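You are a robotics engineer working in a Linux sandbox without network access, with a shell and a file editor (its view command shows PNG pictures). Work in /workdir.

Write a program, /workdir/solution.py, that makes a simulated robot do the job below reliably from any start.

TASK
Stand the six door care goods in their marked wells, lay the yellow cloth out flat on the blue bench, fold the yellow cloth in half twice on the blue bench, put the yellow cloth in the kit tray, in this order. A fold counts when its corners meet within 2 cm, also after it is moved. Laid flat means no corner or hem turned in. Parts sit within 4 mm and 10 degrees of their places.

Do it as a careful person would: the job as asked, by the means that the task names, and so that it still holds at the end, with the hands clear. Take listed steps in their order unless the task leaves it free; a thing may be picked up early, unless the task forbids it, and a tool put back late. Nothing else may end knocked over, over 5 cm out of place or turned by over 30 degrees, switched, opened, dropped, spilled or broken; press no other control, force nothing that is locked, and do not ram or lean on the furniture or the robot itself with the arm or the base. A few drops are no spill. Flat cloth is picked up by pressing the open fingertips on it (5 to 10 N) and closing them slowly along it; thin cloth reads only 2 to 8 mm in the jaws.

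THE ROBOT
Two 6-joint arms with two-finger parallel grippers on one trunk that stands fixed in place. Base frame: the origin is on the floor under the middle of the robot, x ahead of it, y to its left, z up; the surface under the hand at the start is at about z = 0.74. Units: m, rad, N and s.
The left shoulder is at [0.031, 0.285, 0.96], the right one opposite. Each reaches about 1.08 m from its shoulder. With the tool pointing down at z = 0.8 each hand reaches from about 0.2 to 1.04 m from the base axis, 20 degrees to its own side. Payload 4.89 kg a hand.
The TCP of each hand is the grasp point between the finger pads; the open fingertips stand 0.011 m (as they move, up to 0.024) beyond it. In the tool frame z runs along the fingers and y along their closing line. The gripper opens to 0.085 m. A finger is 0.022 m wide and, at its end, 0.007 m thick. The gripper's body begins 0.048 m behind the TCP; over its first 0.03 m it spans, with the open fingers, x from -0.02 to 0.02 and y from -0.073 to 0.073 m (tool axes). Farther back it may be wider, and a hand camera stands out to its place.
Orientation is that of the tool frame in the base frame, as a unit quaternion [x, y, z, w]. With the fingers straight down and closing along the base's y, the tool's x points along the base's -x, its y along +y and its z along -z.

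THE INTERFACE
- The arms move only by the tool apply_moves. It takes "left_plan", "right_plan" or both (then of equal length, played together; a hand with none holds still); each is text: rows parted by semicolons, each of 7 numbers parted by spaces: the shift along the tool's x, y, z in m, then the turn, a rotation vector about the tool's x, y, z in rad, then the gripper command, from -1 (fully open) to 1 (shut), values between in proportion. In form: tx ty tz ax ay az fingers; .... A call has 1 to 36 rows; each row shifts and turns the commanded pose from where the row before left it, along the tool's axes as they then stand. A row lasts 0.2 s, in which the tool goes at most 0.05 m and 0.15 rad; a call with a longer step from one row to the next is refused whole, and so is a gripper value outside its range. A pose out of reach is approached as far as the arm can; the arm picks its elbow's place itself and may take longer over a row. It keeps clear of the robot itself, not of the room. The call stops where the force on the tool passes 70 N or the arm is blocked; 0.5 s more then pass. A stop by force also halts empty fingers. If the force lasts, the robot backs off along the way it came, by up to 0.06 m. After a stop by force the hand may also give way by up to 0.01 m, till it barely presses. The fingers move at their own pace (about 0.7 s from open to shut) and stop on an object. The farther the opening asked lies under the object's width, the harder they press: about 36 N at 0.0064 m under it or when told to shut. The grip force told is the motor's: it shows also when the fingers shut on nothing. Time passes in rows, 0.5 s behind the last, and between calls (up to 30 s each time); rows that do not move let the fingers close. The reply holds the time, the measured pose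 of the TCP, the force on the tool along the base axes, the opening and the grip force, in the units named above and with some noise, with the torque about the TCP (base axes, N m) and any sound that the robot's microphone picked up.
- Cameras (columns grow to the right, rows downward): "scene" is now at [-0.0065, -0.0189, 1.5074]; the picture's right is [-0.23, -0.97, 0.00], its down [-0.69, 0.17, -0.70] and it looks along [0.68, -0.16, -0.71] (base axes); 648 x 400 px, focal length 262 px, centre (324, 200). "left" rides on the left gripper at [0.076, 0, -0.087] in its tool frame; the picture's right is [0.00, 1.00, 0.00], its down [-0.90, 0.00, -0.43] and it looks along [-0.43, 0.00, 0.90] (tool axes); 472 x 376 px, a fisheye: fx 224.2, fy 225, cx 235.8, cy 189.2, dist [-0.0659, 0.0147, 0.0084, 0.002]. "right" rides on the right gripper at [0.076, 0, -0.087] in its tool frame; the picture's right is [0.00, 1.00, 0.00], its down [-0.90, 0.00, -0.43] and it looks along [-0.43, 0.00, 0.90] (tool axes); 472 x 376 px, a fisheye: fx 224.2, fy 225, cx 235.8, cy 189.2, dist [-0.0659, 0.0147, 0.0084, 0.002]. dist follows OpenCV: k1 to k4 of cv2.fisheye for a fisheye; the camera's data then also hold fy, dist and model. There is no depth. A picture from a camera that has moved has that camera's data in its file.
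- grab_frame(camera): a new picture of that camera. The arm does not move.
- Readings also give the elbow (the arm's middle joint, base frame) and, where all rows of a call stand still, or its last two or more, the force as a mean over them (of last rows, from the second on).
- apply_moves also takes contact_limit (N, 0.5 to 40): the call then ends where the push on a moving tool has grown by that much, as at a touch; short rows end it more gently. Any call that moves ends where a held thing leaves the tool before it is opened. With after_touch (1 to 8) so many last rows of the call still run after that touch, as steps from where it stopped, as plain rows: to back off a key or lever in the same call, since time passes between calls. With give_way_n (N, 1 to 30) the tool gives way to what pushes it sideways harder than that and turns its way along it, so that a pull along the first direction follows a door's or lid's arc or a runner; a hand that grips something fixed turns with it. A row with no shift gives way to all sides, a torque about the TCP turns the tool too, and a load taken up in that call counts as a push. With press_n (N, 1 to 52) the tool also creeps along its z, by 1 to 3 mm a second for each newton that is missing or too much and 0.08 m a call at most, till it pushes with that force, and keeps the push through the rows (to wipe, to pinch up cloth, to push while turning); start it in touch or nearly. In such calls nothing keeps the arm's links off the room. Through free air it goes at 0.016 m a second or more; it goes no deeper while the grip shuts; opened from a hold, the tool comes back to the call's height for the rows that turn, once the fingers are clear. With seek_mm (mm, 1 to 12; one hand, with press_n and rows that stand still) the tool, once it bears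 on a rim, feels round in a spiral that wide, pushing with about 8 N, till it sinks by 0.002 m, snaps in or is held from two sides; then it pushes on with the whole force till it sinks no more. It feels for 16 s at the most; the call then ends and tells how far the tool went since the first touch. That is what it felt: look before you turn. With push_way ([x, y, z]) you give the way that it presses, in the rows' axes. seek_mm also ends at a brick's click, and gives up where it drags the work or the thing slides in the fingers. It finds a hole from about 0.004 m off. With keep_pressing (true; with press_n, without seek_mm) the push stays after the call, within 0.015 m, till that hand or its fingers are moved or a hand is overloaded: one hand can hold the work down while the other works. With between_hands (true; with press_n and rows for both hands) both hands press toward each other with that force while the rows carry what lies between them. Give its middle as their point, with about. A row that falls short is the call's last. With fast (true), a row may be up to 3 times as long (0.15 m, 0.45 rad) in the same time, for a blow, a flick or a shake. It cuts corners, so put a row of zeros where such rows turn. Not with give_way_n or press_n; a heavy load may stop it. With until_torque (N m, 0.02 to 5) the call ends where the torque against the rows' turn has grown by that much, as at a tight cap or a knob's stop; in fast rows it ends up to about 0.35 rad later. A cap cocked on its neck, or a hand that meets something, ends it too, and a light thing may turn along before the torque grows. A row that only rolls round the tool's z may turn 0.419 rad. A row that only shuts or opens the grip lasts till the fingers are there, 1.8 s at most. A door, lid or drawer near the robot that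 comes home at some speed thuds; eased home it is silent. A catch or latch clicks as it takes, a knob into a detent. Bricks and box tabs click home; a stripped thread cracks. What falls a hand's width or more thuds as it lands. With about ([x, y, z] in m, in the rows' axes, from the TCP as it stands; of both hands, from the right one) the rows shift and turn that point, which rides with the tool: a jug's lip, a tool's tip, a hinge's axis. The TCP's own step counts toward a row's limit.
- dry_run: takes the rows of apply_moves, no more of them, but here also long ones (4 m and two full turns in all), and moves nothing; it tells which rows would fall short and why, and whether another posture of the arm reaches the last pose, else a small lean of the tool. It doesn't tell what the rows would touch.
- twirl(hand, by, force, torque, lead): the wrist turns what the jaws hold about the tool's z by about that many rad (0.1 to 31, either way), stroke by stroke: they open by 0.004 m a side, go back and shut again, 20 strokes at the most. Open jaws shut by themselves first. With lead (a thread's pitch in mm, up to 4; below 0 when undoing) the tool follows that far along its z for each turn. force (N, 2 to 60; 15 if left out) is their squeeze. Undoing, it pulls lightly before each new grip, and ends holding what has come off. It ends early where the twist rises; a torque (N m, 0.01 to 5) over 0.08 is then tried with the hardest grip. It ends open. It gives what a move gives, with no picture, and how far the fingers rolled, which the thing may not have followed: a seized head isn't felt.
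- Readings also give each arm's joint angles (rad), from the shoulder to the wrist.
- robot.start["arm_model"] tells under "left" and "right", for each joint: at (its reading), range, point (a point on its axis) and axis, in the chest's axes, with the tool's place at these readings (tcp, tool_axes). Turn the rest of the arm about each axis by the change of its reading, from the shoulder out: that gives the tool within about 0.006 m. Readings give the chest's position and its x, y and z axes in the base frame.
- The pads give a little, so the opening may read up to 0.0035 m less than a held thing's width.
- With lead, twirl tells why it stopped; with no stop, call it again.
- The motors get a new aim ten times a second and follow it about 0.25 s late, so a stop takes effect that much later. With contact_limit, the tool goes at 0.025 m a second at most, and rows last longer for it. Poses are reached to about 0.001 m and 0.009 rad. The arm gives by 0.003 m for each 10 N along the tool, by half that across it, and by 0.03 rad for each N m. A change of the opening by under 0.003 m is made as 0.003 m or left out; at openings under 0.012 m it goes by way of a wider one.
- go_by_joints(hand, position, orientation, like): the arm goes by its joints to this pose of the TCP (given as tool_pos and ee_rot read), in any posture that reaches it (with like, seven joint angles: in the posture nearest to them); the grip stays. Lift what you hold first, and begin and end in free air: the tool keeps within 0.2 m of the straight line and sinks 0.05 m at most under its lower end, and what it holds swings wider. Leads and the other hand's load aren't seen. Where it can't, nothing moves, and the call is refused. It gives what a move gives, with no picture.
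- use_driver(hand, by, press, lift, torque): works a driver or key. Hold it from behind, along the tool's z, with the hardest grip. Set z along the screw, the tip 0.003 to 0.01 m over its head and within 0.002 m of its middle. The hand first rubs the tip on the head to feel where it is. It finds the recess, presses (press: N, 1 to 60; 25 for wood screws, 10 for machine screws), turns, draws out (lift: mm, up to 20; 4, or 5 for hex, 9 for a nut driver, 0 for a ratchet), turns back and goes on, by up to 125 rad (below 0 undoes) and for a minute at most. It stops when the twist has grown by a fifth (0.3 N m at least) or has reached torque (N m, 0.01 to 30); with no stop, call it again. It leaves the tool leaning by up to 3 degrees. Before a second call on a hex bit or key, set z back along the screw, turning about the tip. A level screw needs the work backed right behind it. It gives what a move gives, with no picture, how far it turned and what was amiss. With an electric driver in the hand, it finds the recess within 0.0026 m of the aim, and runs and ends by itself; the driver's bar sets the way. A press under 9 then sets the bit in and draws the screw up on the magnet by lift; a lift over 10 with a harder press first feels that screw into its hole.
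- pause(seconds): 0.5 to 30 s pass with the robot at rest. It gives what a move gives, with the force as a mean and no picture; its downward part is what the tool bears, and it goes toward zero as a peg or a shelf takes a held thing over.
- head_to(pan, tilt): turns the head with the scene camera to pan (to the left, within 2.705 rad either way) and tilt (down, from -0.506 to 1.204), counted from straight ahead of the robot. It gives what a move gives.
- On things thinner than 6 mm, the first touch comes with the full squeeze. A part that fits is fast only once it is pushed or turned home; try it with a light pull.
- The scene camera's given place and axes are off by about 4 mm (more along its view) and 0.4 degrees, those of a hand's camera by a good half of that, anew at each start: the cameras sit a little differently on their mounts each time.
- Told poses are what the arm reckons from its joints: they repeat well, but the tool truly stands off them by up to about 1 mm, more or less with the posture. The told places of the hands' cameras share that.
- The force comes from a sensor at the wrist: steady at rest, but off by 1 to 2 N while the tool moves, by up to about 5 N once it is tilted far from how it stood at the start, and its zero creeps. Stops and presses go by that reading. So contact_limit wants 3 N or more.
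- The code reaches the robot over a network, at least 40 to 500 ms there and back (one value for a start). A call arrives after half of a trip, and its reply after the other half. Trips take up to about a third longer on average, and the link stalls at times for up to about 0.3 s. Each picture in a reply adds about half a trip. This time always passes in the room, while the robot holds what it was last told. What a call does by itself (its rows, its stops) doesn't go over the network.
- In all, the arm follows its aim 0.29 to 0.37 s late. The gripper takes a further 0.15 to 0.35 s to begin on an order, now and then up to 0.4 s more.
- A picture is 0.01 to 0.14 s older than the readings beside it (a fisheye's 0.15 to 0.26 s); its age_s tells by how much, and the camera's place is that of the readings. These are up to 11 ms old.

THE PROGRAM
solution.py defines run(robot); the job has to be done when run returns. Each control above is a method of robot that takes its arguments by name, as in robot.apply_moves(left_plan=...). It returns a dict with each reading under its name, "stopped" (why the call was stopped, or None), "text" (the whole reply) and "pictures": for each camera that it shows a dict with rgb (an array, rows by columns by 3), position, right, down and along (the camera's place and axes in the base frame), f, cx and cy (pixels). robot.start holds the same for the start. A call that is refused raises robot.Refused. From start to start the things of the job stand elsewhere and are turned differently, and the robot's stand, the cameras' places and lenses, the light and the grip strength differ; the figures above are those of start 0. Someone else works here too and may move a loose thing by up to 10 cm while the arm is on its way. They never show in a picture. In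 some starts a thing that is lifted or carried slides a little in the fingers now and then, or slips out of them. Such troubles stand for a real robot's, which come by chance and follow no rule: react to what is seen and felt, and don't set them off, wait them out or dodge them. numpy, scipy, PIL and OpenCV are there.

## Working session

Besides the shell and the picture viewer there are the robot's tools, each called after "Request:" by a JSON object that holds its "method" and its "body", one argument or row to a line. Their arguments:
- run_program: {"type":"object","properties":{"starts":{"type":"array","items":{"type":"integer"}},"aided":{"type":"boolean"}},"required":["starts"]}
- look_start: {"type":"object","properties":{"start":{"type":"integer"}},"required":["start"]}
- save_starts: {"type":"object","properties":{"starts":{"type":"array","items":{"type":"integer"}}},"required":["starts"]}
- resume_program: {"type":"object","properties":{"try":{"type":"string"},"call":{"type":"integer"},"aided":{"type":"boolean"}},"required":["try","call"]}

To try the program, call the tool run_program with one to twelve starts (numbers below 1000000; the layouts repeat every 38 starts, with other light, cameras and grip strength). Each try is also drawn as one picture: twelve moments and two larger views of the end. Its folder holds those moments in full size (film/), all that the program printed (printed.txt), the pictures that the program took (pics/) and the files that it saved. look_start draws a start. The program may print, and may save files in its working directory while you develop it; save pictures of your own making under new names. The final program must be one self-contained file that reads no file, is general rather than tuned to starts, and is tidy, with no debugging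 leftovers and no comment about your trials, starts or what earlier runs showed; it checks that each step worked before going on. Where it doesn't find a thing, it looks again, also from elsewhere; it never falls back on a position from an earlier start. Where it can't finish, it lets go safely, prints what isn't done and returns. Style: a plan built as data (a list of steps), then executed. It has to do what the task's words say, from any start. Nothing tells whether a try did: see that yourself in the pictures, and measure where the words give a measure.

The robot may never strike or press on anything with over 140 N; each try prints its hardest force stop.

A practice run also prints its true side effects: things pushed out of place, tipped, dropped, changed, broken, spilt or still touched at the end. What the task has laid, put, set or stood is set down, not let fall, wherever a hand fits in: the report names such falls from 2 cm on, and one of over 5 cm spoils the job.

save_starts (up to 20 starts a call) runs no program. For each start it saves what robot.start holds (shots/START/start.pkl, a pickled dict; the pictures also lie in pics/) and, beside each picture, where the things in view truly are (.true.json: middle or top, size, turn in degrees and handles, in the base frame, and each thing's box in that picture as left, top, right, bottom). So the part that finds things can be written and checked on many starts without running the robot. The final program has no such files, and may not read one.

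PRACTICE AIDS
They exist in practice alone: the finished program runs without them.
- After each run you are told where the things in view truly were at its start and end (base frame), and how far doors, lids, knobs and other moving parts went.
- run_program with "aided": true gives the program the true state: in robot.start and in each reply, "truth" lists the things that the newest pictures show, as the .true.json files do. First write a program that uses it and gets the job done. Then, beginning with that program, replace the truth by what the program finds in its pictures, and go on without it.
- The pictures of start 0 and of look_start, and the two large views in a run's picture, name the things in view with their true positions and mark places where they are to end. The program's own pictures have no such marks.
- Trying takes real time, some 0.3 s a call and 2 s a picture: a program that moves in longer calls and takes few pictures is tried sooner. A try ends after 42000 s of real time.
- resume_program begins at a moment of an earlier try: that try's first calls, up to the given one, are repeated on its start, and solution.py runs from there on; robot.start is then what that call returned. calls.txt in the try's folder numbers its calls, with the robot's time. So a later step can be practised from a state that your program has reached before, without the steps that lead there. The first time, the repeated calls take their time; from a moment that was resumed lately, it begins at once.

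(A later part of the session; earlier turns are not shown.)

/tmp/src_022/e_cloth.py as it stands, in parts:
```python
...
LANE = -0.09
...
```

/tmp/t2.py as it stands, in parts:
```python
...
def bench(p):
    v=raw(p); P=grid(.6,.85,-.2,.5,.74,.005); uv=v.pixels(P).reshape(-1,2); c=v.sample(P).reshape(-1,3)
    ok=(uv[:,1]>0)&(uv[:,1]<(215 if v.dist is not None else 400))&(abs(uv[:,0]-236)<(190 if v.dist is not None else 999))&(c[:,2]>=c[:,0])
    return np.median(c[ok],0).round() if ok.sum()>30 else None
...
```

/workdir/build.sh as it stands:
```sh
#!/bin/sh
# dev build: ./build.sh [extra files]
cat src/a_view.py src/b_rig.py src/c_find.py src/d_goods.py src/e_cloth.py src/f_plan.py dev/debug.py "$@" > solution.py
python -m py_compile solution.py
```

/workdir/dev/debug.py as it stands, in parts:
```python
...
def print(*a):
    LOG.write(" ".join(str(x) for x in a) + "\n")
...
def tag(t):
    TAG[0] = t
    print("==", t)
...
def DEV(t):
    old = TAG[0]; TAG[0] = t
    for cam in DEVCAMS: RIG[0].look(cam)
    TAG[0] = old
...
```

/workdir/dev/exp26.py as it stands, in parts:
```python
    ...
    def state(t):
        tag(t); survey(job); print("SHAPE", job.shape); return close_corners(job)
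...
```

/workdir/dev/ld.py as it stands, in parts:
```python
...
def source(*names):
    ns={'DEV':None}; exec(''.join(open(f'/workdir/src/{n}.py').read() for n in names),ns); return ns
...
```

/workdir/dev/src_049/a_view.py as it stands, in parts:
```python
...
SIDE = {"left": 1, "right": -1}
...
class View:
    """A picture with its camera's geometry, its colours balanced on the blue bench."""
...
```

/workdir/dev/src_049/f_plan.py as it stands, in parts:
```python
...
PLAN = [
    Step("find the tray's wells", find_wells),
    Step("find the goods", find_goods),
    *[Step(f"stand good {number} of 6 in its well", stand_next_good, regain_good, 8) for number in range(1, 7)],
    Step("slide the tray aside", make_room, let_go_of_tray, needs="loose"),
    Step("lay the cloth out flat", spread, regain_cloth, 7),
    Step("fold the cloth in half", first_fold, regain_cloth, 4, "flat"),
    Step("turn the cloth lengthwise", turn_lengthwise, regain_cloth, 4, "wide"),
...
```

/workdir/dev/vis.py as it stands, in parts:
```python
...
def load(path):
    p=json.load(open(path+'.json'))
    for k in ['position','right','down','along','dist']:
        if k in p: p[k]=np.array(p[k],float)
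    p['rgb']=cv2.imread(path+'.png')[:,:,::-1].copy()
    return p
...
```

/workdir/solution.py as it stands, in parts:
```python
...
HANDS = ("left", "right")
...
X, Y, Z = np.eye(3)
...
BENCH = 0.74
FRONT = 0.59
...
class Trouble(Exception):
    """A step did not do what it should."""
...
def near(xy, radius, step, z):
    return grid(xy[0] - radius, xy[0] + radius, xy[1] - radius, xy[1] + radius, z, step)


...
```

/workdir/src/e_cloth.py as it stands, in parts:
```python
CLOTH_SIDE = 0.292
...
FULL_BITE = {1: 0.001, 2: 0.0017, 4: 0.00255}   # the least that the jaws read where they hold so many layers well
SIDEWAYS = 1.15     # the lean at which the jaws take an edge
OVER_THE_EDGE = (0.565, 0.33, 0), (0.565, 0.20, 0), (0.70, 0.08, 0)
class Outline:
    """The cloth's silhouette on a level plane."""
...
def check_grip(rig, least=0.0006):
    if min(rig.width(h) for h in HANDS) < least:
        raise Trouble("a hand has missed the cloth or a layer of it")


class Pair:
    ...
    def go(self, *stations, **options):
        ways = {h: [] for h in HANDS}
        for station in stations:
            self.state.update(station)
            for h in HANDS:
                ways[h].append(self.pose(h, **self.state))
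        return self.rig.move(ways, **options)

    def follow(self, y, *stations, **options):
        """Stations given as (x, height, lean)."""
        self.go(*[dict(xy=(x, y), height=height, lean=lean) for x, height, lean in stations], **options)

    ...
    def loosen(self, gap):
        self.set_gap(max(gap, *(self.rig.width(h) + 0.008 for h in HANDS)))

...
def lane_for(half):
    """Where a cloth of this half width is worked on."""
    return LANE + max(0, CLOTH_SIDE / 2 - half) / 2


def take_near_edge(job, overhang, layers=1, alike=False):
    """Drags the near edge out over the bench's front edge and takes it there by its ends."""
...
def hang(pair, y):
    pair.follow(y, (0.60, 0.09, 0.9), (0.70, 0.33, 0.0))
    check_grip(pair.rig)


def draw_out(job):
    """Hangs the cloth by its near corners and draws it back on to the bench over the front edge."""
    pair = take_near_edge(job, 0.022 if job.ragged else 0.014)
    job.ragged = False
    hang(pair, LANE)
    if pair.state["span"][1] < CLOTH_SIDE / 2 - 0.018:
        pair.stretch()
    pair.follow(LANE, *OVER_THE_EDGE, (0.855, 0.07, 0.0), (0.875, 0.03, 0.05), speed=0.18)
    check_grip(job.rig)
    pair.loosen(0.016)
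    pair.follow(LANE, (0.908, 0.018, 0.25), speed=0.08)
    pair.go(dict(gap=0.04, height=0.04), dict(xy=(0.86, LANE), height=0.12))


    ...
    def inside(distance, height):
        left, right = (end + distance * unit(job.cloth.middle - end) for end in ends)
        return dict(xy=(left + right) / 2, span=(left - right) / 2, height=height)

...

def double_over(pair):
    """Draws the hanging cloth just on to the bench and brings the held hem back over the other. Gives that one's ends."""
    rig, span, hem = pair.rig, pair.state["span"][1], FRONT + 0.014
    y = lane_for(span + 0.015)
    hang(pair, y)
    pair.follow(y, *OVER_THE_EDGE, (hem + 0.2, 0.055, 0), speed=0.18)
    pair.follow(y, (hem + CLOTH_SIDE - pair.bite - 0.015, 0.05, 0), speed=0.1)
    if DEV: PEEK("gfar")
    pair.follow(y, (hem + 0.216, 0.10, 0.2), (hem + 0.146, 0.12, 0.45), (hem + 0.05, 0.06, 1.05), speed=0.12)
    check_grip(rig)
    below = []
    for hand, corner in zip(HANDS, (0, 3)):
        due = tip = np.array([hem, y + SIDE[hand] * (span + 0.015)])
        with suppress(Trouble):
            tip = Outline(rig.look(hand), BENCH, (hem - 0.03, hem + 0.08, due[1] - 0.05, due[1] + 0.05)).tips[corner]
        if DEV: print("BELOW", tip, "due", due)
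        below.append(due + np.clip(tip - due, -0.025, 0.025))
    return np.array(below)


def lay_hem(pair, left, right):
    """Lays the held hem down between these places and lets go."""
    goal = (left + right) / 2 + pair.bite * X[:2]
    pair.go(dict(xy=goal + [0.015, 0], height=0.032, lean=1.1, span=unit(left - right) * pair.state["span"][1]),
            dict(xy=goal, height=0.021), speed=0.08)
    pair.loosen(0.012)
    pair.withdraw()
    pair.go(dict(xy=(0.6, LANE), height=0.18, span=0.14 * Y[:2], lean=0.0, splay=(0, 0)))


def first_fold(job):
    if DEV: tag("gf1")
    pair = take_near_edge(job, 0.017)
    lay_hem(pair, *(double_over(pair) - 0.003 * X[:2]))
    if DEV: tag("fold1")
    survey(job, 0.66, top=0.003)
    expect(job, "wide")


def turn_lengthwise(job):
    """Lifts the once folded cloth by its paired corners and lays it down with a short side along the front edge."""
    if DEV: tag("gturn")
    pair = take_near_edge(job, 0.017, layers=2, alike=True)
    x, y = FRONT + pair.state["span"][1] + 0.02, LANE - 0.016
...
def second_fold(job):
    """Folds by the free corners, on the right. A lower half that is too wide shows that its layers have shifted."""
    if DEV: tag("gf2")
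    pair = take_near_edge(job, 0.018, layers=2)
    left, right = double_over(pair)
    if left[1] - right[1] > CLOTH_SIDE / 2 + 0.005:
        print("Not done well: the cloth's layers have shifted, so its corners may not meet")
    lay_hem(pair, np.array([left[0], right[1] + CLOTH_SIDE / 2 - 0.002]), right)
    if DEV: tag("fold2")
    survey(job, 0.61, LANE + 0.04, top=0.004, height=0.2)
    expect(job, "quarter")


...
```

View /workdir/pics/m.png

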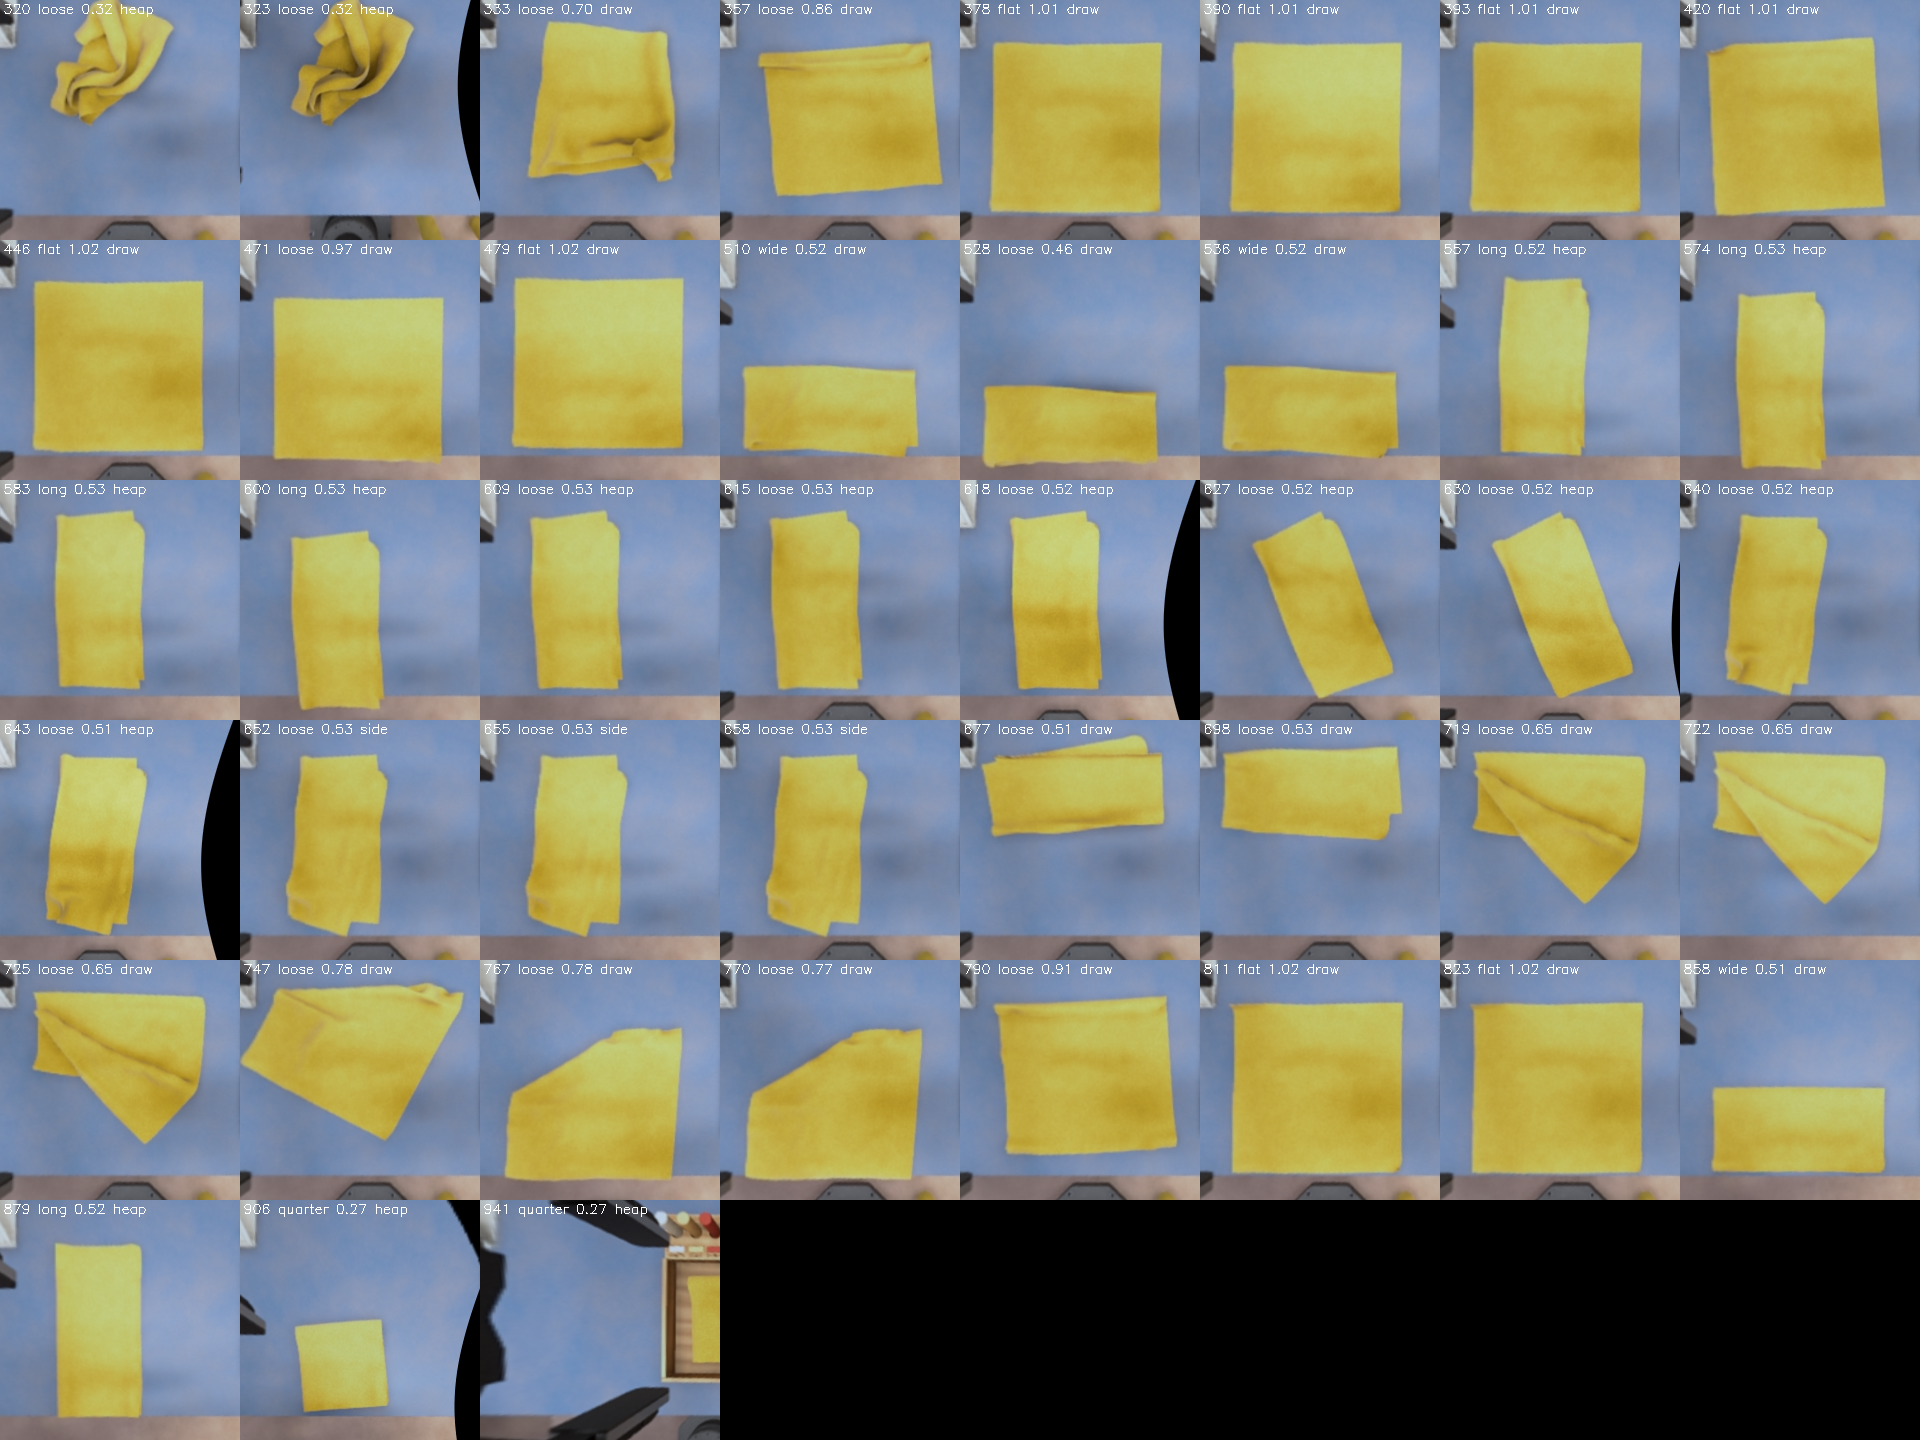

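```bash
cd /workdir; export OMP_NUM_THREADS=1; cat > dev/shift.py <<'E'
import sys,glob,pickle,numpy as np
sys.path.insert(0,'/workdir/dev'); from ld import source
S=type('S',(),source('a_view','b_rig','c_find','d_goods','e_cloth'))
for run in sys.argv[1:]:
  for d in sorted(glob.glob(f'/workdir/runs/{run}_start*'),key=lambda d:int(d.split('start')[-1])):
   for fl,fr in zip(*[sorted(glob.glob(f'{d}/d*_gfar_{h}.pkl')) for h in S.HANDS]):
    out=[];tr=[]
    for hand,f in zip(S.HANDS,(fl,fr)):
        p=pickle.load(open(f,'rb')); v=S.View(p,p['mount']); x,y,z=p['now'][hand+'_tool_pos']; sg=S.SIDE[hand]
        K=np.array([t for t in p['truth'] if t['name']=='yellow cloth'][0]['own_corners']); k=np.argmax(K[:,0]+sg*K[:,1]); tr.append(sg*(K[k,1]-y)*1000)
        row=[]
        for a,b,zz in ((.035,.015,.012),(.05,.02,.02),(.08,.04,.035)):
            try:
                o=S.Outline(v,z-.024-zz,(x-a,x-b,y-.06,y+.06),least=.001); m=abs(o.inside[:,0]-(x-(a+b)/2))<.003
                row.append(sg*(o.inside[m,1]-y).reshape(-1,1)[:,0].__mul__(1).astype(float)[np.argmax(sg*o.inside[m,1])]*1000)
            except Exception as e: row.append(np.nan)
        out.append(row)
    o=np.array(out)
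    print(d.split('/')[-1],'true L %3.0f R %3.0f e %5.1f |'%(*tr,(tr[0]-tr[1])/2),' | '.join('L %3.0f R %3.0f e %5.1f'%(l,r,(l-r)/2) for l,r in o.T))
E
python dev/shift.py 051
```

```text
051_start762 true L  11 R  14 e  -1.6 | L  22 R  25 e  -1.5 | L  22 R  25 e  -1.5 | L  20 R  23 e  -1.5
051_start764 true L  14 R  15 e  -0.5 | L  23 R  24 e  -0.5 | L  23 R  23 e   0.0 | L  20 R  20 e   0.0
051_start765 true L  15 R  13 e   1.0 | L  25 R  25 e   0.0 | L  25 R  24 e   0.5 | L  22 R  21 e   0.5
051_start766 true L  10 R  18 e  -4.0 | L  21 R  28 e  -3.5 | L  20 R  26 e  -3.0 | L  18 R  23 e  -2.5
051_start768 true L  13 R  18 e  -2.2 | L  23 R  26 e  -1.5 | L  22 R  25 e  -1.5 | L  19 R  22 e  -1.5
051_start770 true L  13 R  18 e  -2.6 | L  22 R  27 e  -2.5 | L  22 R  26 e  -2.0 | L  20 R  23 e  -1.5
051_start772 true L   9 R  18 e  -4.8 | L  23 R  25 e  -1.0 | L  22 R  24 e  -1.0 | L  20 R  22 e  -1.0
051_start773 true L  16 R  15 e   0.5 | L  22 R  25 e  -1.5 | L  21 R  24 e  -1.5 | L  20 R  22 e  -1.0
051_start781 true L  16 R  16 e  -0.4 | L  24 R  26 e  -1.0 | L  24 R  25 e  -0.5 | L  21 R  23 e  -1.0
051_start787 true L  26 R -10 e  17.7 | L  30 R   6 e  12.0 | L  29 R   4 e  12.5 | L  28 R   2 e  13.0
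051_start794 true L  15 R  14 e   0.5 | L  24 R  25 e  -0.5 | L  24 R  24 e   0.0 | L  20 R  21 e  -0.5
051_start796 true L  14 R  16 e  -1.0 | L  22 R  25 e  -1.5 | L  21 R  24 e  -1.5 | L  19 R  22 e  -1.5
```

```bash
cd /workdir; export OMP_NUM_THREADS=1; python - <<'E'
p='/workdir/src/e_cloth.py'; s=open(p).read()
def rep(a,b):
    global s
    assert s.count(a)==1,a
    s=s.replace(a,b)
rep("""SIDEWAYS = 1.15 ""","""HEM = FRONT + 0.014 # where a fold's hems come to lie
SIDEWAYS = 1.15 """)
rep('''def draw_out(job):''','''def lay_out(pair):
    """Lets go of the drawn cloth's far hem and wipes it down."""
    check_grip(pair.rig)
    pair.loosen(0.016)
    pair.follow(LANE, (0.908, 0.018, 0.25), speed=0.08)
    pair.go(dict(gap=0.04, height=0.04), dict(xy=(0.86, LANE), height=0.12))


def draw_out(job):''')
rep('''(0.875, 0.03, 0.05), speed=0.18)
    check_grip(job.rig)
    pair.loosen(0.016)
    pair.follow(LANE, (0.908, 0.018, 0.25), speed=0.08)
    pair.go(dict(gap=0.04, height=0.04), dict(xy=(0.86, LANE), height=0.12))
''','''(0.875, 0.03, 0.05), speed=0.18)
    lay_out(pair)
''')
i=s.index('def double_over(pair):'); j=s.index('def lay_hem(')
s=s[:i]+'''def draw_on(pair):
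    """Hangs the cloth from the held hem and draws it just on to the bench."""
    y = lane_for(pair.state["span"][1] + 0.015)
    hang(pair, y)
    pair.follow(y, *OVER_THE_EDGE, (HEM + 0.2, 0.055, 0), speed=0.18)
    pair.follow(y, (HEM + CLOTH_SIDE - pair.bite - 0.015, 0.05, 0), speed=0.1)


def hem_shift(pair):
    """How far the drawn cloth lies to the left of the hands' middle, told by its side edges just behind the fingers."""
    (x, y), span, edges = pair.state["xy"], pair.state["span"][1], []
    for hand in HANDS:
        edge = y + SIDE[hand] * (span + 0.015)
        with suppress(Trouble):
            window = x - 0.045, x - 0.025, edge - 0.07, edge + 0.07
            edge = SIDE[hand] * max(SIDE[hand] * Outline(pair.rig.look(hand), BENCH + 0.046, window, 0.001).inside[:, 1])
        edges.append(edge)
    if DEV: print("SHIFT", np.round((np.array(edges) - y) * 1000 - [span * 1000, -span * 1000], 1), round((np.mean(edges) - y) * 1000, 1))
    return np.mean(edges) - y


def double_over(pair):
    """Brings the drawn cloth's held hem back over the other. Gives that one's ends."""
    rig, span, y = pair.rig, pair.state["span"][1], pair.state["xy"][1]
    pair.follow(y, (HEM + 0.216, 0.10, 0.2), (HEM + 0.146, 0.12, 0.45), (HEM + 0.05, 0.06, 1.05), speed=0.12)
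    check_grip(rig)
    below = []
    for hand, corner in zip(HANDS, (0, 3)):
        due = tip = np.array([HEM, y + SIDE[hand] * (span + 0.015)])
        with suppress(Trouble):
            tip = Outline(rig.look(hand), BENCH, (HEM - 0.03, HEM + 0.08, due[1] - 0.05, due[1] + 0.05)).tips[corner]
        if DEV: print("BELOW", tip, "due", due)
        below.append(due + np.clip(tip - due, -0.025, 0.025))
    return np.array(below)


'''+s[j:]
rep('''def first_fold(job):
    if DEV: tag("gf1")
    pair = take_near_edge(job, 0.017)
    lay_hem(pair, *(double_over(pair) - 0.003 * X[:2]))
''','''def first_fold(job):
    """Folds the cloth in half. Where its hem sits askew in the jaws, it is laid out again, with the other hem near."""
    if DEV: tag("gf1")
    pair = take_near_edge(job, 0.017)
    draw_on(pair)
    shift = hem_shift(pair)
    if DEV: shift = FORCE(job, shift)
    if abs(shift) > 0.0065 and job.attempt < 3:
        pair.follow(LANE, (0.875, 0.03, 0.05), speed=0.1)
        lay_out(pair)
        raise Trouble("the hem sits askew in the jaws")
    lay_hem(pair, *(double_over(pair) - [0.003, np.clip(shift, -0.015, 0.015)]))
''')
rep('''    left, right = double_over(pair)
''','''    draw_on(pair)
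    left, right = double_over(pair)
''')
open(p,'w').write(s)
p='/workdir/src/f_plan.py'; s=open(p).read()
rep('first_fold, regain_cloth, 4,','first_fold, regain_cloth, 5,')
open(p,'w').write(s)
E
sed -i 's/^HEM = FRONT + 0.014 # where/HEM = FRONT + 0.014     # where/' src/e_cloth.py
echo 'def FORCE(job, shift): return shift' >> dev/debug.py
cat > dev/exp33.py <<'E'


FORCED = []
def FORCE(job, shift):
    if not FORCED:
        FORCED.append(1); print("FORCED redraw" if abs(shift) <= 0.0065 else "NATURAL redraw")
        return 0.02
    return shift
del PLAN[1:8]
E
./build.sh dev/exp33.py; python -c "
import solution as S; print([s.name for s in S.PLAN])"; rm -f log.txt; python - <<'E'
import sys,glob,pickle,numpy as np
sys.path.insert(0,'/workdir/dev'); from ld import source
ns=source('a_view','b_rig','c_find','d_goods','e_cloth'); ns['DEV']=True; S=type('S',(),ns)
class R:
    def look(s,h):
        p=pickle.load(open(glob.glob(f'{s.d}/d*_gfar_{h}.pkl')[0],'rb')); return S.View(p,p['mount'])
for d in sorted(glob.glob('/workdir/runs/051_start*')):
    r=R(); r.d=d; P=type('P',(),dict(rig=r,state=dict(xy=(.869,-.09),span=(0,.131))))
    print(d[-3:],round(S.hem_shift(P)*1000,1))
E
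```

```text
["find the tray's wells", 'slide the tray aside', 'lay the cloth out flat', 'fold the cloth in half', 'turn the cloth lengthwise', 'fold the cloth in half again', 'slide the tray back', 'put the cloth in the tray']
SHIFT [ 31. -33.] -1.0
762 -1.0
SHIFT [ 32. -31.] 0.5
764 0.5
SHIFT [ 33. -32.] 0.5
765 0.5
SHIFT [ 29. -35.] -3.0
766 -3.0
SHIFT [ 30. -33.] -1.5
768 -1.5
SHIFT [ 30. -34.] -2.0
770 -2.0
SHIFT [ 31. -32.] -0.5
772 -0.5
SHIFT [ 30. -32.] -1.0
773 -1.0
SHIFT [ 31. -32.] -0.5
781 -0.5
SHIFT [ 37. -15.] 11.0
787 11.0
SHIFT [ 31. -31.] 0.0
794 0.0
SHIFT [ 30. -32.] -1.0
796 -1.0
```

```bash
cd /workdir; export OMP_NUM_THREADS=1; sed -i 's/BENCH + 0.046, window, 0.001/BENCH + 0.018, window, 0.001/' src/e_cloth.py; ./build.sh dev/exp33.py; python - <<'E'
import sys,glob,pickle,numpy as np
sys.path.insert(0,'/workdir/dev'); from ld import source
ns=source('a_view','b_rig','c_find','d_goods','e_cloth'); ns['DEV']=True; S=type('S',(),ns)
class R:
    def look(s,h):
        p=pickle.load(open(glob.glob(f'{s.d}/d*_gfar_{h}.pkl')[0],'rb')); return S.View(p,p['mount'])
for d in sorted(glob.glob('/workdir/runs/051_start*')):
    r=R(); r.d=d; P=type('P',(),dict(rig=r,state=dict(xy=(.869,-.09),span=(0,.131))))
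    print(d[-3:],end=' '); S.hem_shift(P)
E
```

```text
762 SHIFT [ 17. -20.] -1.5
764 SHIFT [ 19. -19.] 0.0
765 SHIFT [ 21. -20.] 0.5
766 SHIFT [ 16. -23.] -3.5
768 SHIFT [ 17. -21.] -2.0
770 SHIFT [ 17. -21.] -2.0
772 SHIFT [ 18. -19.] -0.5
773 SHIFT [ 16. -19.] -1.5
781 SHIFT [ 18. -20.] -1.0
787 SHIFT [26.  3.] 14.5
794 SHIFT [ 19. -19.] 0.0
796 SHIFT [ 16. -19.] -1.5
```

Request:
{"method": "run_program", "body": {
  "starts": [787,825,863,789,827,794,834,770,764,765,773,791],
  "aided": true
}}

```text
start 787: the program ran to its end; ended at 595 s after 272 calls; force stops 0; side effects: none; picture: runs/052_start787/film.png
truly, at the start (base frame, m): white wax stick middle [0.811, 0.25, 0.767], turned -149.0 degrees; beige wax stick middle [0.669, 0.294, 0.767], turned -56.0 degrees; red wax stick middle [0.661, 0.146, 0.767], turned -128.0 degrees; brown wax stick middle [0.736, 0.448, 0.767], turned -40.0 degrees; door oil bottle middle [0.822, 0.178, 0.78], turned 3.0 degrees; green wax tin middle [0.727, 0.149, 0.757], turned -30.0 degrees; yellow cloth middle [0.847, -0.071, 0.757], its own corners [[0.784, 0.017, 0.741], [0.748, -0.043, 0.748], [0.925, -0.131, 0.742], [0.91, -0.011, 0.741]], 30% lying open; blue bench top [0.84, -0.08, 0.74], turned -90.0 degrees; kit tray top [0.762, -0.33, 0.746], turned -90.0 degrees; kit tray middle [0.795, -0.33, 0.755], turned -90.0 degrees; care kit leaflet middle [0.985, 0.299, 0.873], turned -91.0 degrees
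truly, at the end (base frame, m): beige wax stick middle [0.669, 0.294, 0.767], turned -56.0 degrees; red wax stick middle [0.661, 0.146, 0.767], turned -128.0 degrees; brown wax stick middle [0.736, 0.448, 0.767], turned -40.0 degrees; door oil bottle middle [0.822, 0.178, 0.78], turned 3.0 degrees; green wax tin middle [0.727, 0.149, 0.757], turned -30.0 degrees; yellow cloth middle [0.755, -0.335, 0.749], its own corners [[0.68, -0.401, 0.748], [0.684, -0.403, 0.747], [0.684, -0.406, 0.747], [0.681, -0.401, 0.749]], 27% lying open; blue bench top [0.84, -0.08, 0.74], turned -90.0 degrees; kit tray top [0.76, -0.33, 0.746], turned -90.0 degrees; kit tray middle [0.793, -0.33, 0.755], turned -90.0 degrees; care kit leaflet middle [0.985, 0.299, 0.873], turned -91.0 degrees

start 825: the program ran to its end; ended at 590 s after 305 calls; force stops 0; side effects: none; picture: runs/052_start825/film.png
truly, at the start (base frame, m): white wax stick middle [0.811, 0.25, 0.767], turned -149.0 degrees; beige wax stick middle [0.669, 0.294, 0.767], turned -56.0 degrees; red wax stick middle [0.661, 0.146, 0.767], turned -128.0 degrees; brown wax stick middle [0.736, 0.448, 0.767], turned -40.0 degrees; door oil bottle middle [0.822, 0.178, 0.78], turned 3.0 degrees; green wax tin middle [0.727, 0.149, 0.757], turned -30.0 degrees; yellow cloth middle [0.847, -0.071, 0.757], its own corners [[0.784, 0.017, 0.741], [0.748, -0.043, 0.748], [0.925, -0.131, 0.742], [0.91, -0.011, 0.741]], 30% lying open; blue bench top [0.84, -0.08, 0.74], turned -90.0 degrees; kit tray top [0.762, -0.33, 0.746], turned -90.0 degrees; kit tray middle [0.795, -0.33, 0.755], turned -90.0 degrees; care kit leaflet middle [0.985, 0.299, 0.873], turned -91.0 degrees
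truly, at the end (base frame, m): beige wax stick middle [0.669, 0.294, 0.767], turned -56.0 degrees; red wax stick middle [0.661, 0.146, 0.767], turned -128.0 degrees; brown wax stick middle [0.736, 0.448, 0.767], turned -40.0 degrees; door oil bottle middle [0.822, 0.178, 0.78], turned 3.0 degrees; green wax tin middle [0.727, 0.149, 0.757], turned -30.0 degrees; yellow cloth middle [0.758, -0.331, 0.749], its own corners [[0.685, -0.401, 0.748], [0.691, -0.399, 0.748], [0.691, -0.402, 0.747], [0.688, -0.401, 0.75]], 27% lying open; blue bench top [0.84, -0.08, 0.74], turned -90.0 degrees; kit tray top [0.761, -0.33, 0.746], turned -90.0 degrees; kit tray middle [0.794, -0.33, 0.755], turned -90.0 degrees; care kit leaflet middle [0.985, 0.299, 0.873], turned -91.0 degrees

start 863: the program ran to its end; ended at 450 s after 274 calls; force stops 0; side effects: none; picture: runs/052_start863/film.png
truly, at the start (base frame, m): white wax stick middle [0.811, 0.25, 0.767], turned -149.0 degrees; beige wax stick middle [0.669, 0.294, 0.767], turned -56.0 degrees; red wax stick middle [0.661, 0.146, 0.767], turned -128.0 degrees; brown wax stick middle [0.736, 0.448, 0.767], turned -40.0 degrees; door oil bottle middle [0.822, 0.178, 0.78], turned 3.0 degrees; green wax tin middle [0.727, 0.149, 0.757], turned -30.0 degrees; yellow cloth middle [0.847, -0.071, 0.757], its own corners [[0.784, 0.017, 0.741], [0.748, -0.043, 0.748], [0.925, -0.131, 0.742], [0.91, -0.011, 0.741]], 30% lying open; blue bench top [0.84, -0.08, 0.74], turned -90.0 degrees; kit tray top [0.762, -0.33, 0.746], turned -90.0 degrees; kit tray middle [0.795, -0.33, 0.755], turned -90.0 degrees; care kit leaflet middle [0.985, 0.299, 0.873], turned -91.0 degrees
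truly, at the end (base frame, m): beige wax stick middle [0.669, 0.294, 0.767], turned -56.0 degrees; red wax stick middle [0.661, 0.146, 0.767], turned -128.0 degrees; brown wax stick middle [0.736, 0.448, 0.767], turned -40.0 degrees; door oil bottle middle [0.822, 0.178, 0.78], turned 3.0 degrees; green wax tin middle [0.727, 0.149, 0.757], turned -30.0 degrees; yellow cloth middle [0.753, -0.335, 0.749], its own corners [[0.678, -0.404, 0.748], [0.683, -0.404, 0.748], [0.683, -0.406, 0.747], [0.683, -0.403, 0.75]], 27% lying open; blue bench top [0.84, -0.08, 0.74], turned -90.0 degrees; kit tray top [0.762, -0.332, 0.746], turned -90.0 degrees; kit tray middle [0.795, -0.332, 0.755], turned -90.0 degrees; care kit leaflet middle [0.985, 0.299, 0.873], turned -91.0 degrees

start 789: the program ran to its end; ended at 447 s after 274 calls; force stops 0; side effects: none; picture: runs/052_start789/film.png
truly, at the start (base frame, m): white wax stick middle [0.841, 0.135, 0.767], turned 16.0 degrees; beige wax stick middle [0.706, 0.337, 0.767], turned 126.0 degrees; red wax stick middle [0.631, 0.176, 0.767], turned 38.0 degrees; brown wax stick middle [0.823, 0.179, 0.767], turned 74.0 degrees; door oil bottle middle [0.757, 0.336, 0.78], turned 58.0 degrees; green wax tin middle [0.739, 0.447, 0.757], turned 16.0 degrees; yellow cloth middle [0.908, -0.025, 0.756], its own corners [[0.823, 0.031, 0.741], [0.81, -0.055, 0.758], [1.006, -0.06, 0.741], [0.957, 0.071, 0.741]], 29% lying open; blue bench top [0.84, -0.08, 0.74], turned -90.0 degrees; kit tray top [0.762, -0.33, 0.746], turned -90.0 degrees; kit tray middle [0.795, -0.33, 0.755], turned -90.0 degrees
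truly, at the end (base frame, m): white wax stick middle [0.841, 0.135, 0.767], turned 16.0 degrees; beige wax stick middle [0.706, 0.337, 0.767], turned 126.0 degrees; red wax stick middle [0.631, 0.176, 0.767], turned 38.0 degrees; brown wax stick middle [0.823, 0.179, 0.767], turned 74.0 degrees; door oil bottle middle [0.757, 0.336, 0.78], turned 58.0 degrees; green wax tin middle [0.739, 0.447, 0.757], turned 16.0 degrees; yellow cloth middle [0.754, -0.331, 0.749], its own corners [[0.683, -0.403, 0.748], [0.684, -0.401, 0.748], [0.684, -0.402, 0.747], [0.687, -0.402, 0.75]], 27% lying open; blue bench top [0.84, -0.08, 0.74], turned -90.0 degrees; kit tray top [0.762, -0.329, 0.746], turned -90.0 degrees; kit tray middle [0.795, -0.33, 0.755], turned -90.0 degrees; care kit leaflet middle [0.983, 0.298, 0.873], turned -93.0 degrees

start 827: the program ran to its end; ended at 495 s after 281 calls; force stops 0; side effects: none; picture: runs/052_start827/film.png
truly, at the start (base frame, m): white wax stick middle [0.841, 0.135, 0.767], turned 16.0 degrees; beige wax stick middle [0.706, 0.336, 0.767], turned 126.0 degrees; red wax stick middle [0.631, 0.176, 0.767], turned 38.0 degrees; brown wax stick middle [0.823, 0.179, 0.767], turned 74.0 degrees; door oil bottle middle [0.757, 0.336, 0.78], turned 58.0 degrees; green wax tin middle [0.739, 0.447, 0.757], turned 16.0 degrees; yellow cloth middle [0.908, -0.026, 0.756], its own corners [[0.823, 0.031, 0.741], [0.81, -0.055, 0.758], [1.006, -0.06, 0.741], [0.957, 0.07, 0.741]], 29% lying open; blue bench top [0.84, -0.08, 0.74], turned -90.0 degrees; kit tray top [0.762, -0.33, 0.746], turned -90.0 degrees; care kit leaflet middle [0.983, 0.298, 0.873], turned -93.0 degrees; kit tray middle [0.795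, -0.33, 0.755], turned -90.0 degrees
truly, at the end (base frame, m): white wax stick middle [0.841, 0.135, 0.767], turned 16.0 degrees; beige wax stick middle [0.706, 0.336, 0.767], turned 126.0 degrees; red wax stick middle [0.631, 0.176, 0.767], turned 38.0 degrees; brown wax stick middle [0.823, 0.179, 0.767], turned 74.0 degrees; door oil bottle middle [0.757, 0.336, 0.78], turned 58.0 degrees; green wax tin middle [0.739, 0.447, 0.757], turned 16.0 degrees; yellow cloth middle [0.756, -0.333, 0.749], its own corners [[0.682, -0.402, 0.748], [0.686, -0.402, 0.747], [0.687, -0.404, 0.747], [0.684, -0.403, 0.749]], 26% lying open; blue bench top [0.84, -0.08, 0.74], turned -90.0 degrees; kit tray top [0.762, -0.33, 0.746], turned -90.0 degrees; kit tray middle [0.795, -0.33, 0.755], turned -90.0 degrees; care kit leaflet middle [0.983, 0.298, 0.873], turned -93.0 degrees

start 794: the program ran to its end; ended at 533 s after 320 calls; force stops 0; side effects: none; picture: runs/052_start794/film.png
truly, at the start (base frame, m): white wax stick middle [0.85, 0.197, 0.767], turned -69.0 degrees; beige wax stick middle [0.775, 0.277, 0.767], turned -51.0 degrees; red wax stick middle [0.781, 0.346, 0.767], turned 54.0 degrees; brown wax stick middle [0.834, 0.407, 0.767], turned -148.0 degrees; door oil bottle middle [0.793, 0.48, 0.78], turned -118.0 degrees; green wax tin middle [0.7, 0.231, 0.757], turned 163.0 degrees; yellow cloth middle [0.838, -0.032, 0.758], its own corners [[0.741, 0.013, 0.746], [0.749, -0.064, 0.756], [0.927, -0.053, 0.741], [0.854, 0.054, 0.741]], 27% lying open; blue bench top [0.84, -0.08, 0.74], turned -90.0 degrees; kit tray top [0.762, -0.33, 0.746], turned -90.0 degrees; kit tray middle [0.795, -0.33, 0.755], turned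 -90.0 degrees
truly, at the end (base frame, m): white wax stick middle [0.85, 0.197, 0.767], turned -69.0 degrees; beige wax stick middle [0.775, 0.277, 0.767], turned -51.0 degrees; red wax stick middle [0.781, 0.346, 0.767], turned 54.0 degrees; brown wax stick middle [0.834, 0.407, 0.767], turned -148.0 degrees; door oil bottle middle [0.793, 0.48, 0.78], turned -118.0 degrees; green wax tin middle [0.7, 0.231, 0.757], turned 163.0 degrees; yellow cloth middle [0.757, -0.333, 0.749], its own corners [[0.686, -0.403, 0.748], [0.686, -0.401, 0.748], [0.686, -0.404, 0.747], [0.69, -0.404, 0.749]], 25% lying open; blue bench top [0.84, -0.08, 0.74], turned -90.0 degrees; kit tray top [0.763, -0.332, 0.746], turned -90.0 degrees; kit tray middle [0.796, -0.332, 0.755], turned -90.0 degrees; care kit leaflet middle [0.987, 0.3, 0.873], turned -90.0 degrees

start 834: the program ran to its end; ended at 451 s after 274 calls; force stops 0; side effects: none; picture: runs/052_start834/film.png
truly, at the start (base frame, m): white wax stick middle [0.725, 0.39, 0.767], turned 84.0 degrees; beige wax stick middle [0.661, 0.415, 0.767], turned -130.0 degrees; red wax stick middle [0.844, 0.344, 0.767], turned -139.0 degrees; brown wax stick middle [0.7, 0.229, 0.767], turned -139.0 degrees; door oil bottle middle [0.786, 0.442, 0.78], turned 154.0 degrees; green wax tin middle [0.768, 0.329, 0.757], turned -34.0 degrees; yellow cloth middle [0.875, -0.027, 0.755], its own corners [[0.805, 0.032, 0.741], [0.779, -0.057, 0.75], [0.972, -0.076, 0.741], [0.909, 0.049, 0.742]], 29% lying open; blue bench top [0.84, -0.08, 0.74], turned -90.0 degrees; kit tray top [0.762, -0.33, 0.746], turned -90.0 degrees; kit tray middle [0.795, -0.33, 0.755], turned -90.0 degrees; care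 kit leaflet middle [0.987, 0.3, 0.873], turned -90.0 degrees
truly, at the end (base frame, m): white wax stick middle [0.725, 0.39, 0.767], turned 84.0 degrees; beige wax stick middle [0.661, 0.415, 0.767], turned -130.0 degrees; red wax stick middle [0.844, 0.344, 0.767], turned -139.0 degrees; brown wax stick middle [0.7, 0.229, 0.767], turned -139.0 degrees; door oil bottle middle [0.786, 0.442, 0.78], turned 154.0 degrees; green wax tin middle [0.768, 0.329, 0.757], turned -34.0 degrees; yellow cloth middle [0.754, -0.329, 0.749], its own corners [[0.688, -0.404, 0.748], [0.688, -0.399, 0.748], [0.687, -0.402, 0.747], [0.687, -0.403, 0.749]], 27% lying open; blue bench top [0.84, -0.08, 0.74], turned -90.0 degrees; kit tray top [0.759, -0.33, 0.746], turned -90.0 degrees; kit tray middle [0.792, -0.33, 0.755], turned -90.0 degrees; care kit leaflet middle [0.987, 0.3, 0.873], turned -90.0 degrees

start 770: the program ran to its end; ended at 466 s after 274 calls; force stops 0; side effects: none; picture: runs/052_start770/film.png
truly, at the start (base frame, m): white wax stick middle [0.806, 0.315, 0.767], turned 145.0 degrees; beige wax stick middle [0.769, 0.24, 0.767], turned -91.0 degrees; red wax stick middle [0.794, 0.16, 0.767], turned -28.0 degrees; brown wax stick middle [0.762, 0.352, 0.767], turned 165.0 degrees; door oil bottle middle [0.703, 0.177, 0.78], turned -31.0 degrees; green wax tin middle [0.731, 0.41, 0.757], turned 13.0 degrees; yellow cloth middle [0.808, -0.048, 0.755], its own corners [[0.723, 0.003, 0.741], [0.705, -0.078, 0.751], [0.885, -0.07, 0.741], [0.923, 0.024, 0.741]], 31% lying open; blue bench top [0.84, -0.08, 0.74], turned -90.0 degrees; kit tray top [0.762, -0.33, 0.746], turned -90.0 degrees; kit tray middle [0.795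, -0.33, 0.755], turned -90.0 degrees
truly, at the end (base frame, m): white wax stick middle [0.806, 0.315, 0.767], turned 145.0 degrees; red wax stick middle [0.794, 0.16, 0.767], turned -28.0 degrees; brown wax stick middle [0.762, 0.352, 0.767], turned 165.0 degrees; door oil bottle middle [0.703, 0.177, 0.78], turned -31.0 degrees; green wax tin middle [0.731, 0.41, 0.757], turned 13.0 degrees; yellow cloth middle [0.754, -0.33, 0.749], its own corners [[0.684, -0.404, 0.748], [0.685, -0.398, 0.748], [0.685, -0.4, 0.747], [0.687, -0.404, 0.749]], 27% lying open; blue bench top [0.84, -0.08, 0.74], turned -90.0 degrees; kit tray top [0.761, -0.33, 0.746], turned -90.0 degrees; kit tray middle [0.794, -0.33, 0.755], turned -90.0 degrees; care kit leaflet middle [0.987, 0.3, 0.873], turned -90.0 degrees

start 764: the program ran to its end; ended at 464 s after 274 calls; force stops 0; side effects: none; picture: runs/052_start764/film.png
truly, at the start (base frame, m): white wax stick middle [0.82, 0.347, 0.767], turned -83.0 degrees; beige wax stick middle [0.751, 0.383, 0.767], turned -8.0 degrees; red wax stick middle [0.736, 0.305, 0.767], turned -149.0 degrees; brown wax stick middle [0.804, 0.265, 0.767], turned -114.0 degrees; door oil bottle middle [0.752, 0.456, 0.78], turned 20.0 degrees; green wax tin middle [0.677, 0.27, 0.757], turned 14.0 degrees; yellow cloth middle [0.811, -0.033, 0.755], its own corners [[0.724, 0.029, 0.741], [0.707, -0.053, 0.749], [0.887, -0.078, 0.741], [0.89, 0.059, 0.741]], 36% lying open; blue bench top [0.84, -0.08, 0.74], turned -90.0 degrees; kit tray top [0.762, -0.33, 0.746], turned -90.0 degrees; kit tray middle [0.795, -0.33, 0.755], turned -90.0 degrees; care kit leaflet middle [0.954, 0.301, 0.873], turned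 -91.0 degrees
truly, at the end (base frame, m): white wax stick middle [0.82, 0.347, 0.767], turned -83.0 degrees; beige wax stick middle [0.751, 0.383, 0.767], turned -8.0 degrees; red wax stick middle [0.736, 0.305, 0.767], turned -149.0 degrees; door oil bottle middle [0.752, 0.456, 0.78], turned 20.0 degrees; green wax tin middle [0.677, 0.27, 0.757], turned 14.0 degrees; yellow cloth middle [0.753, -0.332, 0.749], its own corners [[0.682, -0.402, 0.748], [0.682, -0.402, 0.747], [0.684, -0.405, 0.747], [0.685, -0.401, 0.749]], 26% lying open; blue bench top [0.84, -0.08, 0.74], turned -90.0 degrees; kit tray top [0.762, -0.331, 0.746], turned -90.0 degrees; kit tray middle [0.795, -0.331, 0.755], turned -90.0 degrees; care kit leaflet middle [0.954, 0.301, 0.873], turned -91.0 degrees

start 765: the program ran to its end; ended at 520 s after 274 calls; force stops 0; side effects: none; picture: runs/052_start765/film.png
truly, at the start (base frame, m): white wax stick middle [0.793, 0.209, 0.767], turned -104.0 degrees; beige wax stick middle [0.789, 0.348, 0.767], turned -106.0 degrees; red wax stick middle [0.678, 0.265, 0.767], turned 48.0 degrees; brown wax stick middle [0.823, 0.45, 0.767], turned -98.0 degrees; door oil bottle middle [0.838, 0.254, 0.78], turned 2.0 degrees; green wax tin middle [0.717, 0.356, 0.757], turned -126.0 degrees; yellow cloth middle [0.799, -0.073, 0.757], its own corners [[0.697, -0.037, 0.741], [0.706, -0.121, 0.749], [0.876, -0.061, 0.741], [0.825, 0.031, 0.741]], 30% lying open; blue bench top [0.84, -0.08, 0.74], turned -90.0 degrees; kit tray top [0.762, -0.33, 0.746], turned -90.0 degrees; kit tray middle [0.795, -0.33, 0.755], turned -90.0 degrees
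truly, at the end (base frame, m): white wax stick middle [0.793, 0.209, 0.767], turned -104.0 degrees; beige wax stick middle [0.789, 0.348, 0.767], turned -106.0 degrees; red wax stick middle [0.678, 0.265, 0.767], turned 48.0 degrees; brown wax stick middle [0.823, 0.45, 0.767], turned -98.0 degrees; green wax tin middle [0.717, 0.356, 0.757], turned -126.0 degrees; yellow cloth middle [0.754, -0.334, 0.749], its own corners [[0.679, -0.401, 0.748], [0.685, -0.403, 0.748], [0.685, -0.404, 0.747], [0.683, -0.402, 0.752]], 26% lying open; blue bench top [0.84, -0.08, 0.74], turned -90.0 degrees; kit tray top [0.761, -0.332, 0.746], turned -90.0 degrees; kit tray middle [0.794, -0.332, 0.755], turned -90.0 degrees; care kit leaflet middle [0.986, 0.307, 0.873], turned -88.0 degrees

start 773: the program ran to its end; ended at 475 s after 274 calls; force stops 0; side effects: none; picture: runs/052_start773/film.png
truly, at the start (base frame, m): white wax stick middle [0.761, 0.402, 0.767], turned 139.0 degrees; beige wax stick middle [0.81, 0.428, 0.767], turned 87.0 degrees; red wax stick middle [0.682, 0.432, 0.767], turned 37.0 degrees; brown wax stick middle [0.777, 0.187, 0.767], turned -73.0 degrees; door oil bottle middle [0.68, 0.171, 0.78], turned -125.0 degrees; green wax tin middle [0.81, 0.283, 0.757], turned -81.0 degrees; yellow cloth middle [0.832, -0.074, 0.758], its own corners [[0.752, -0.033, 0.741], [0.743, -0.12, 0.75], [0.918, -0.076, 0.741], [0.824, -0.001, 0.741]], 26% lying open; blue bench top [0.84, -0.08, 0.74], turned -90.0 degrees; kit tray top [0.762, -0.33, 0.746], turned -90.0 degrees; kit tray middle [0.795, -0.33, 0.755], turned -90.0 degrees; care kit leaflet middle [0.988, 0.305, 0.873], turned -89.0 degrees
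truly, at the end (base frame, m): white wax stick middle [0.761, 0.402, 0.767], turned 139.0 degrees; beige wax stick middle [0.81, 0.428, 0.767], turned 87.0 degrees; red wax stick middle [0.682, 0.432, 0.767], turned 37.0 degrees; brown wax stick middle [0.777, 0.187, 0.767], turned -73.0 degrees; door oil bottle middle [0.68, 0.171, 0.78], turned -125.0 degrees; green wax tin middle [0.81, 0.283, 0.757], turned -81.0 degrees; yellow cloth middle [0.755, -0.335, 0.749], its own corners [[0.678, -0.401, 0.749], [0.684, -0.401, 0.748], [0.683, -0.403, 0.747], [0.681, -0.402, 0.75]], 26% lying open; blue bench top [0.84, -0.08, 0.74], turned -90.0 degrees; kit tray top [0.761, -0.332, 0.746], turned -90.0 degrees; kit tray middle [0.794, -0.332, 0.755], turned -90.0 degrees; care kit leaflet middle [0.988, 0.305, 0.873], turned -89.0 degrees

start 791: the program ran to its end; ended at 445 s after 275 calls; force stops 0; side effects: none; picture: runs/052_start791/film.png
truly, at the start (base frame, m): white wax stick middle [0.758, 0.448, 0.767], turned 41.0 degrees; beige wax stick middle [0.775, 0.409, 0.767], turned -103.0 degrees; red wax stick middle [0.719, 0.203, 0.767], turned -3.0 degrees; brown wax stick middle [0.855, 0.273, 0.767], turned -145.0 degrees; door oil bottle middle [0.721, 0.34, 0.78], turned 164.0 degrees; green wax tin middle [0.755, 0.135, 0.757], turned 110.0 degrees; yellow cloth middle [0.811, -0.044, 0.757], its own corners [[0.753, 0.03, 0.741], [0.703, -0.042, 0.749], [0.891, -0.089, 0.741], [0.907, 0.018, 0.741]], 30% lying open; blue bench top [0.84, -0.08, 0.74], turned -90.0 degrees; kit tray top [0.762, -0.33, 0.746], turned -90.0 degrees; kit tray middle [0.795, -0.33, 0.755], turned -90.0 degrees
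truly, at the end (base frame, m): white wax stick middle [0.758, 0.448, 0.767], turned 41.0 degrees; beige wax stick middle [0.775, 0.409, 0.767], turned -103.0 degrees; red wax stick middle [0.719, 0.203, 0.767], turned -3.0 degrees; door oil bottle middle [0.721, 0.34, 0.78], turned 164.0 degrees; green wax tin middle [0.755, 0.135, 0.757], turned 110.0 degrees; yellow cloth middle [0.751, -0.331, 0.749], its own corners [[0.684, -0.406, 0.747], [0.681, -0.398, 0.747], [0.681, -0.4, 0.747], [0.685, -0.404, 0.749]], 26% lying open; blue bench top [0.84, -0.08, 0.74], turned -90.0 degrees; kit tray top [0.763, -0.329, 0.746], turned -90.0 degrees; kit tray middle [0.796, -0.329, 0.755], turned -90.0 degrees; care kit leaflet middle [0.987, 0.3, 0.873], turned -90.0 degrees
```

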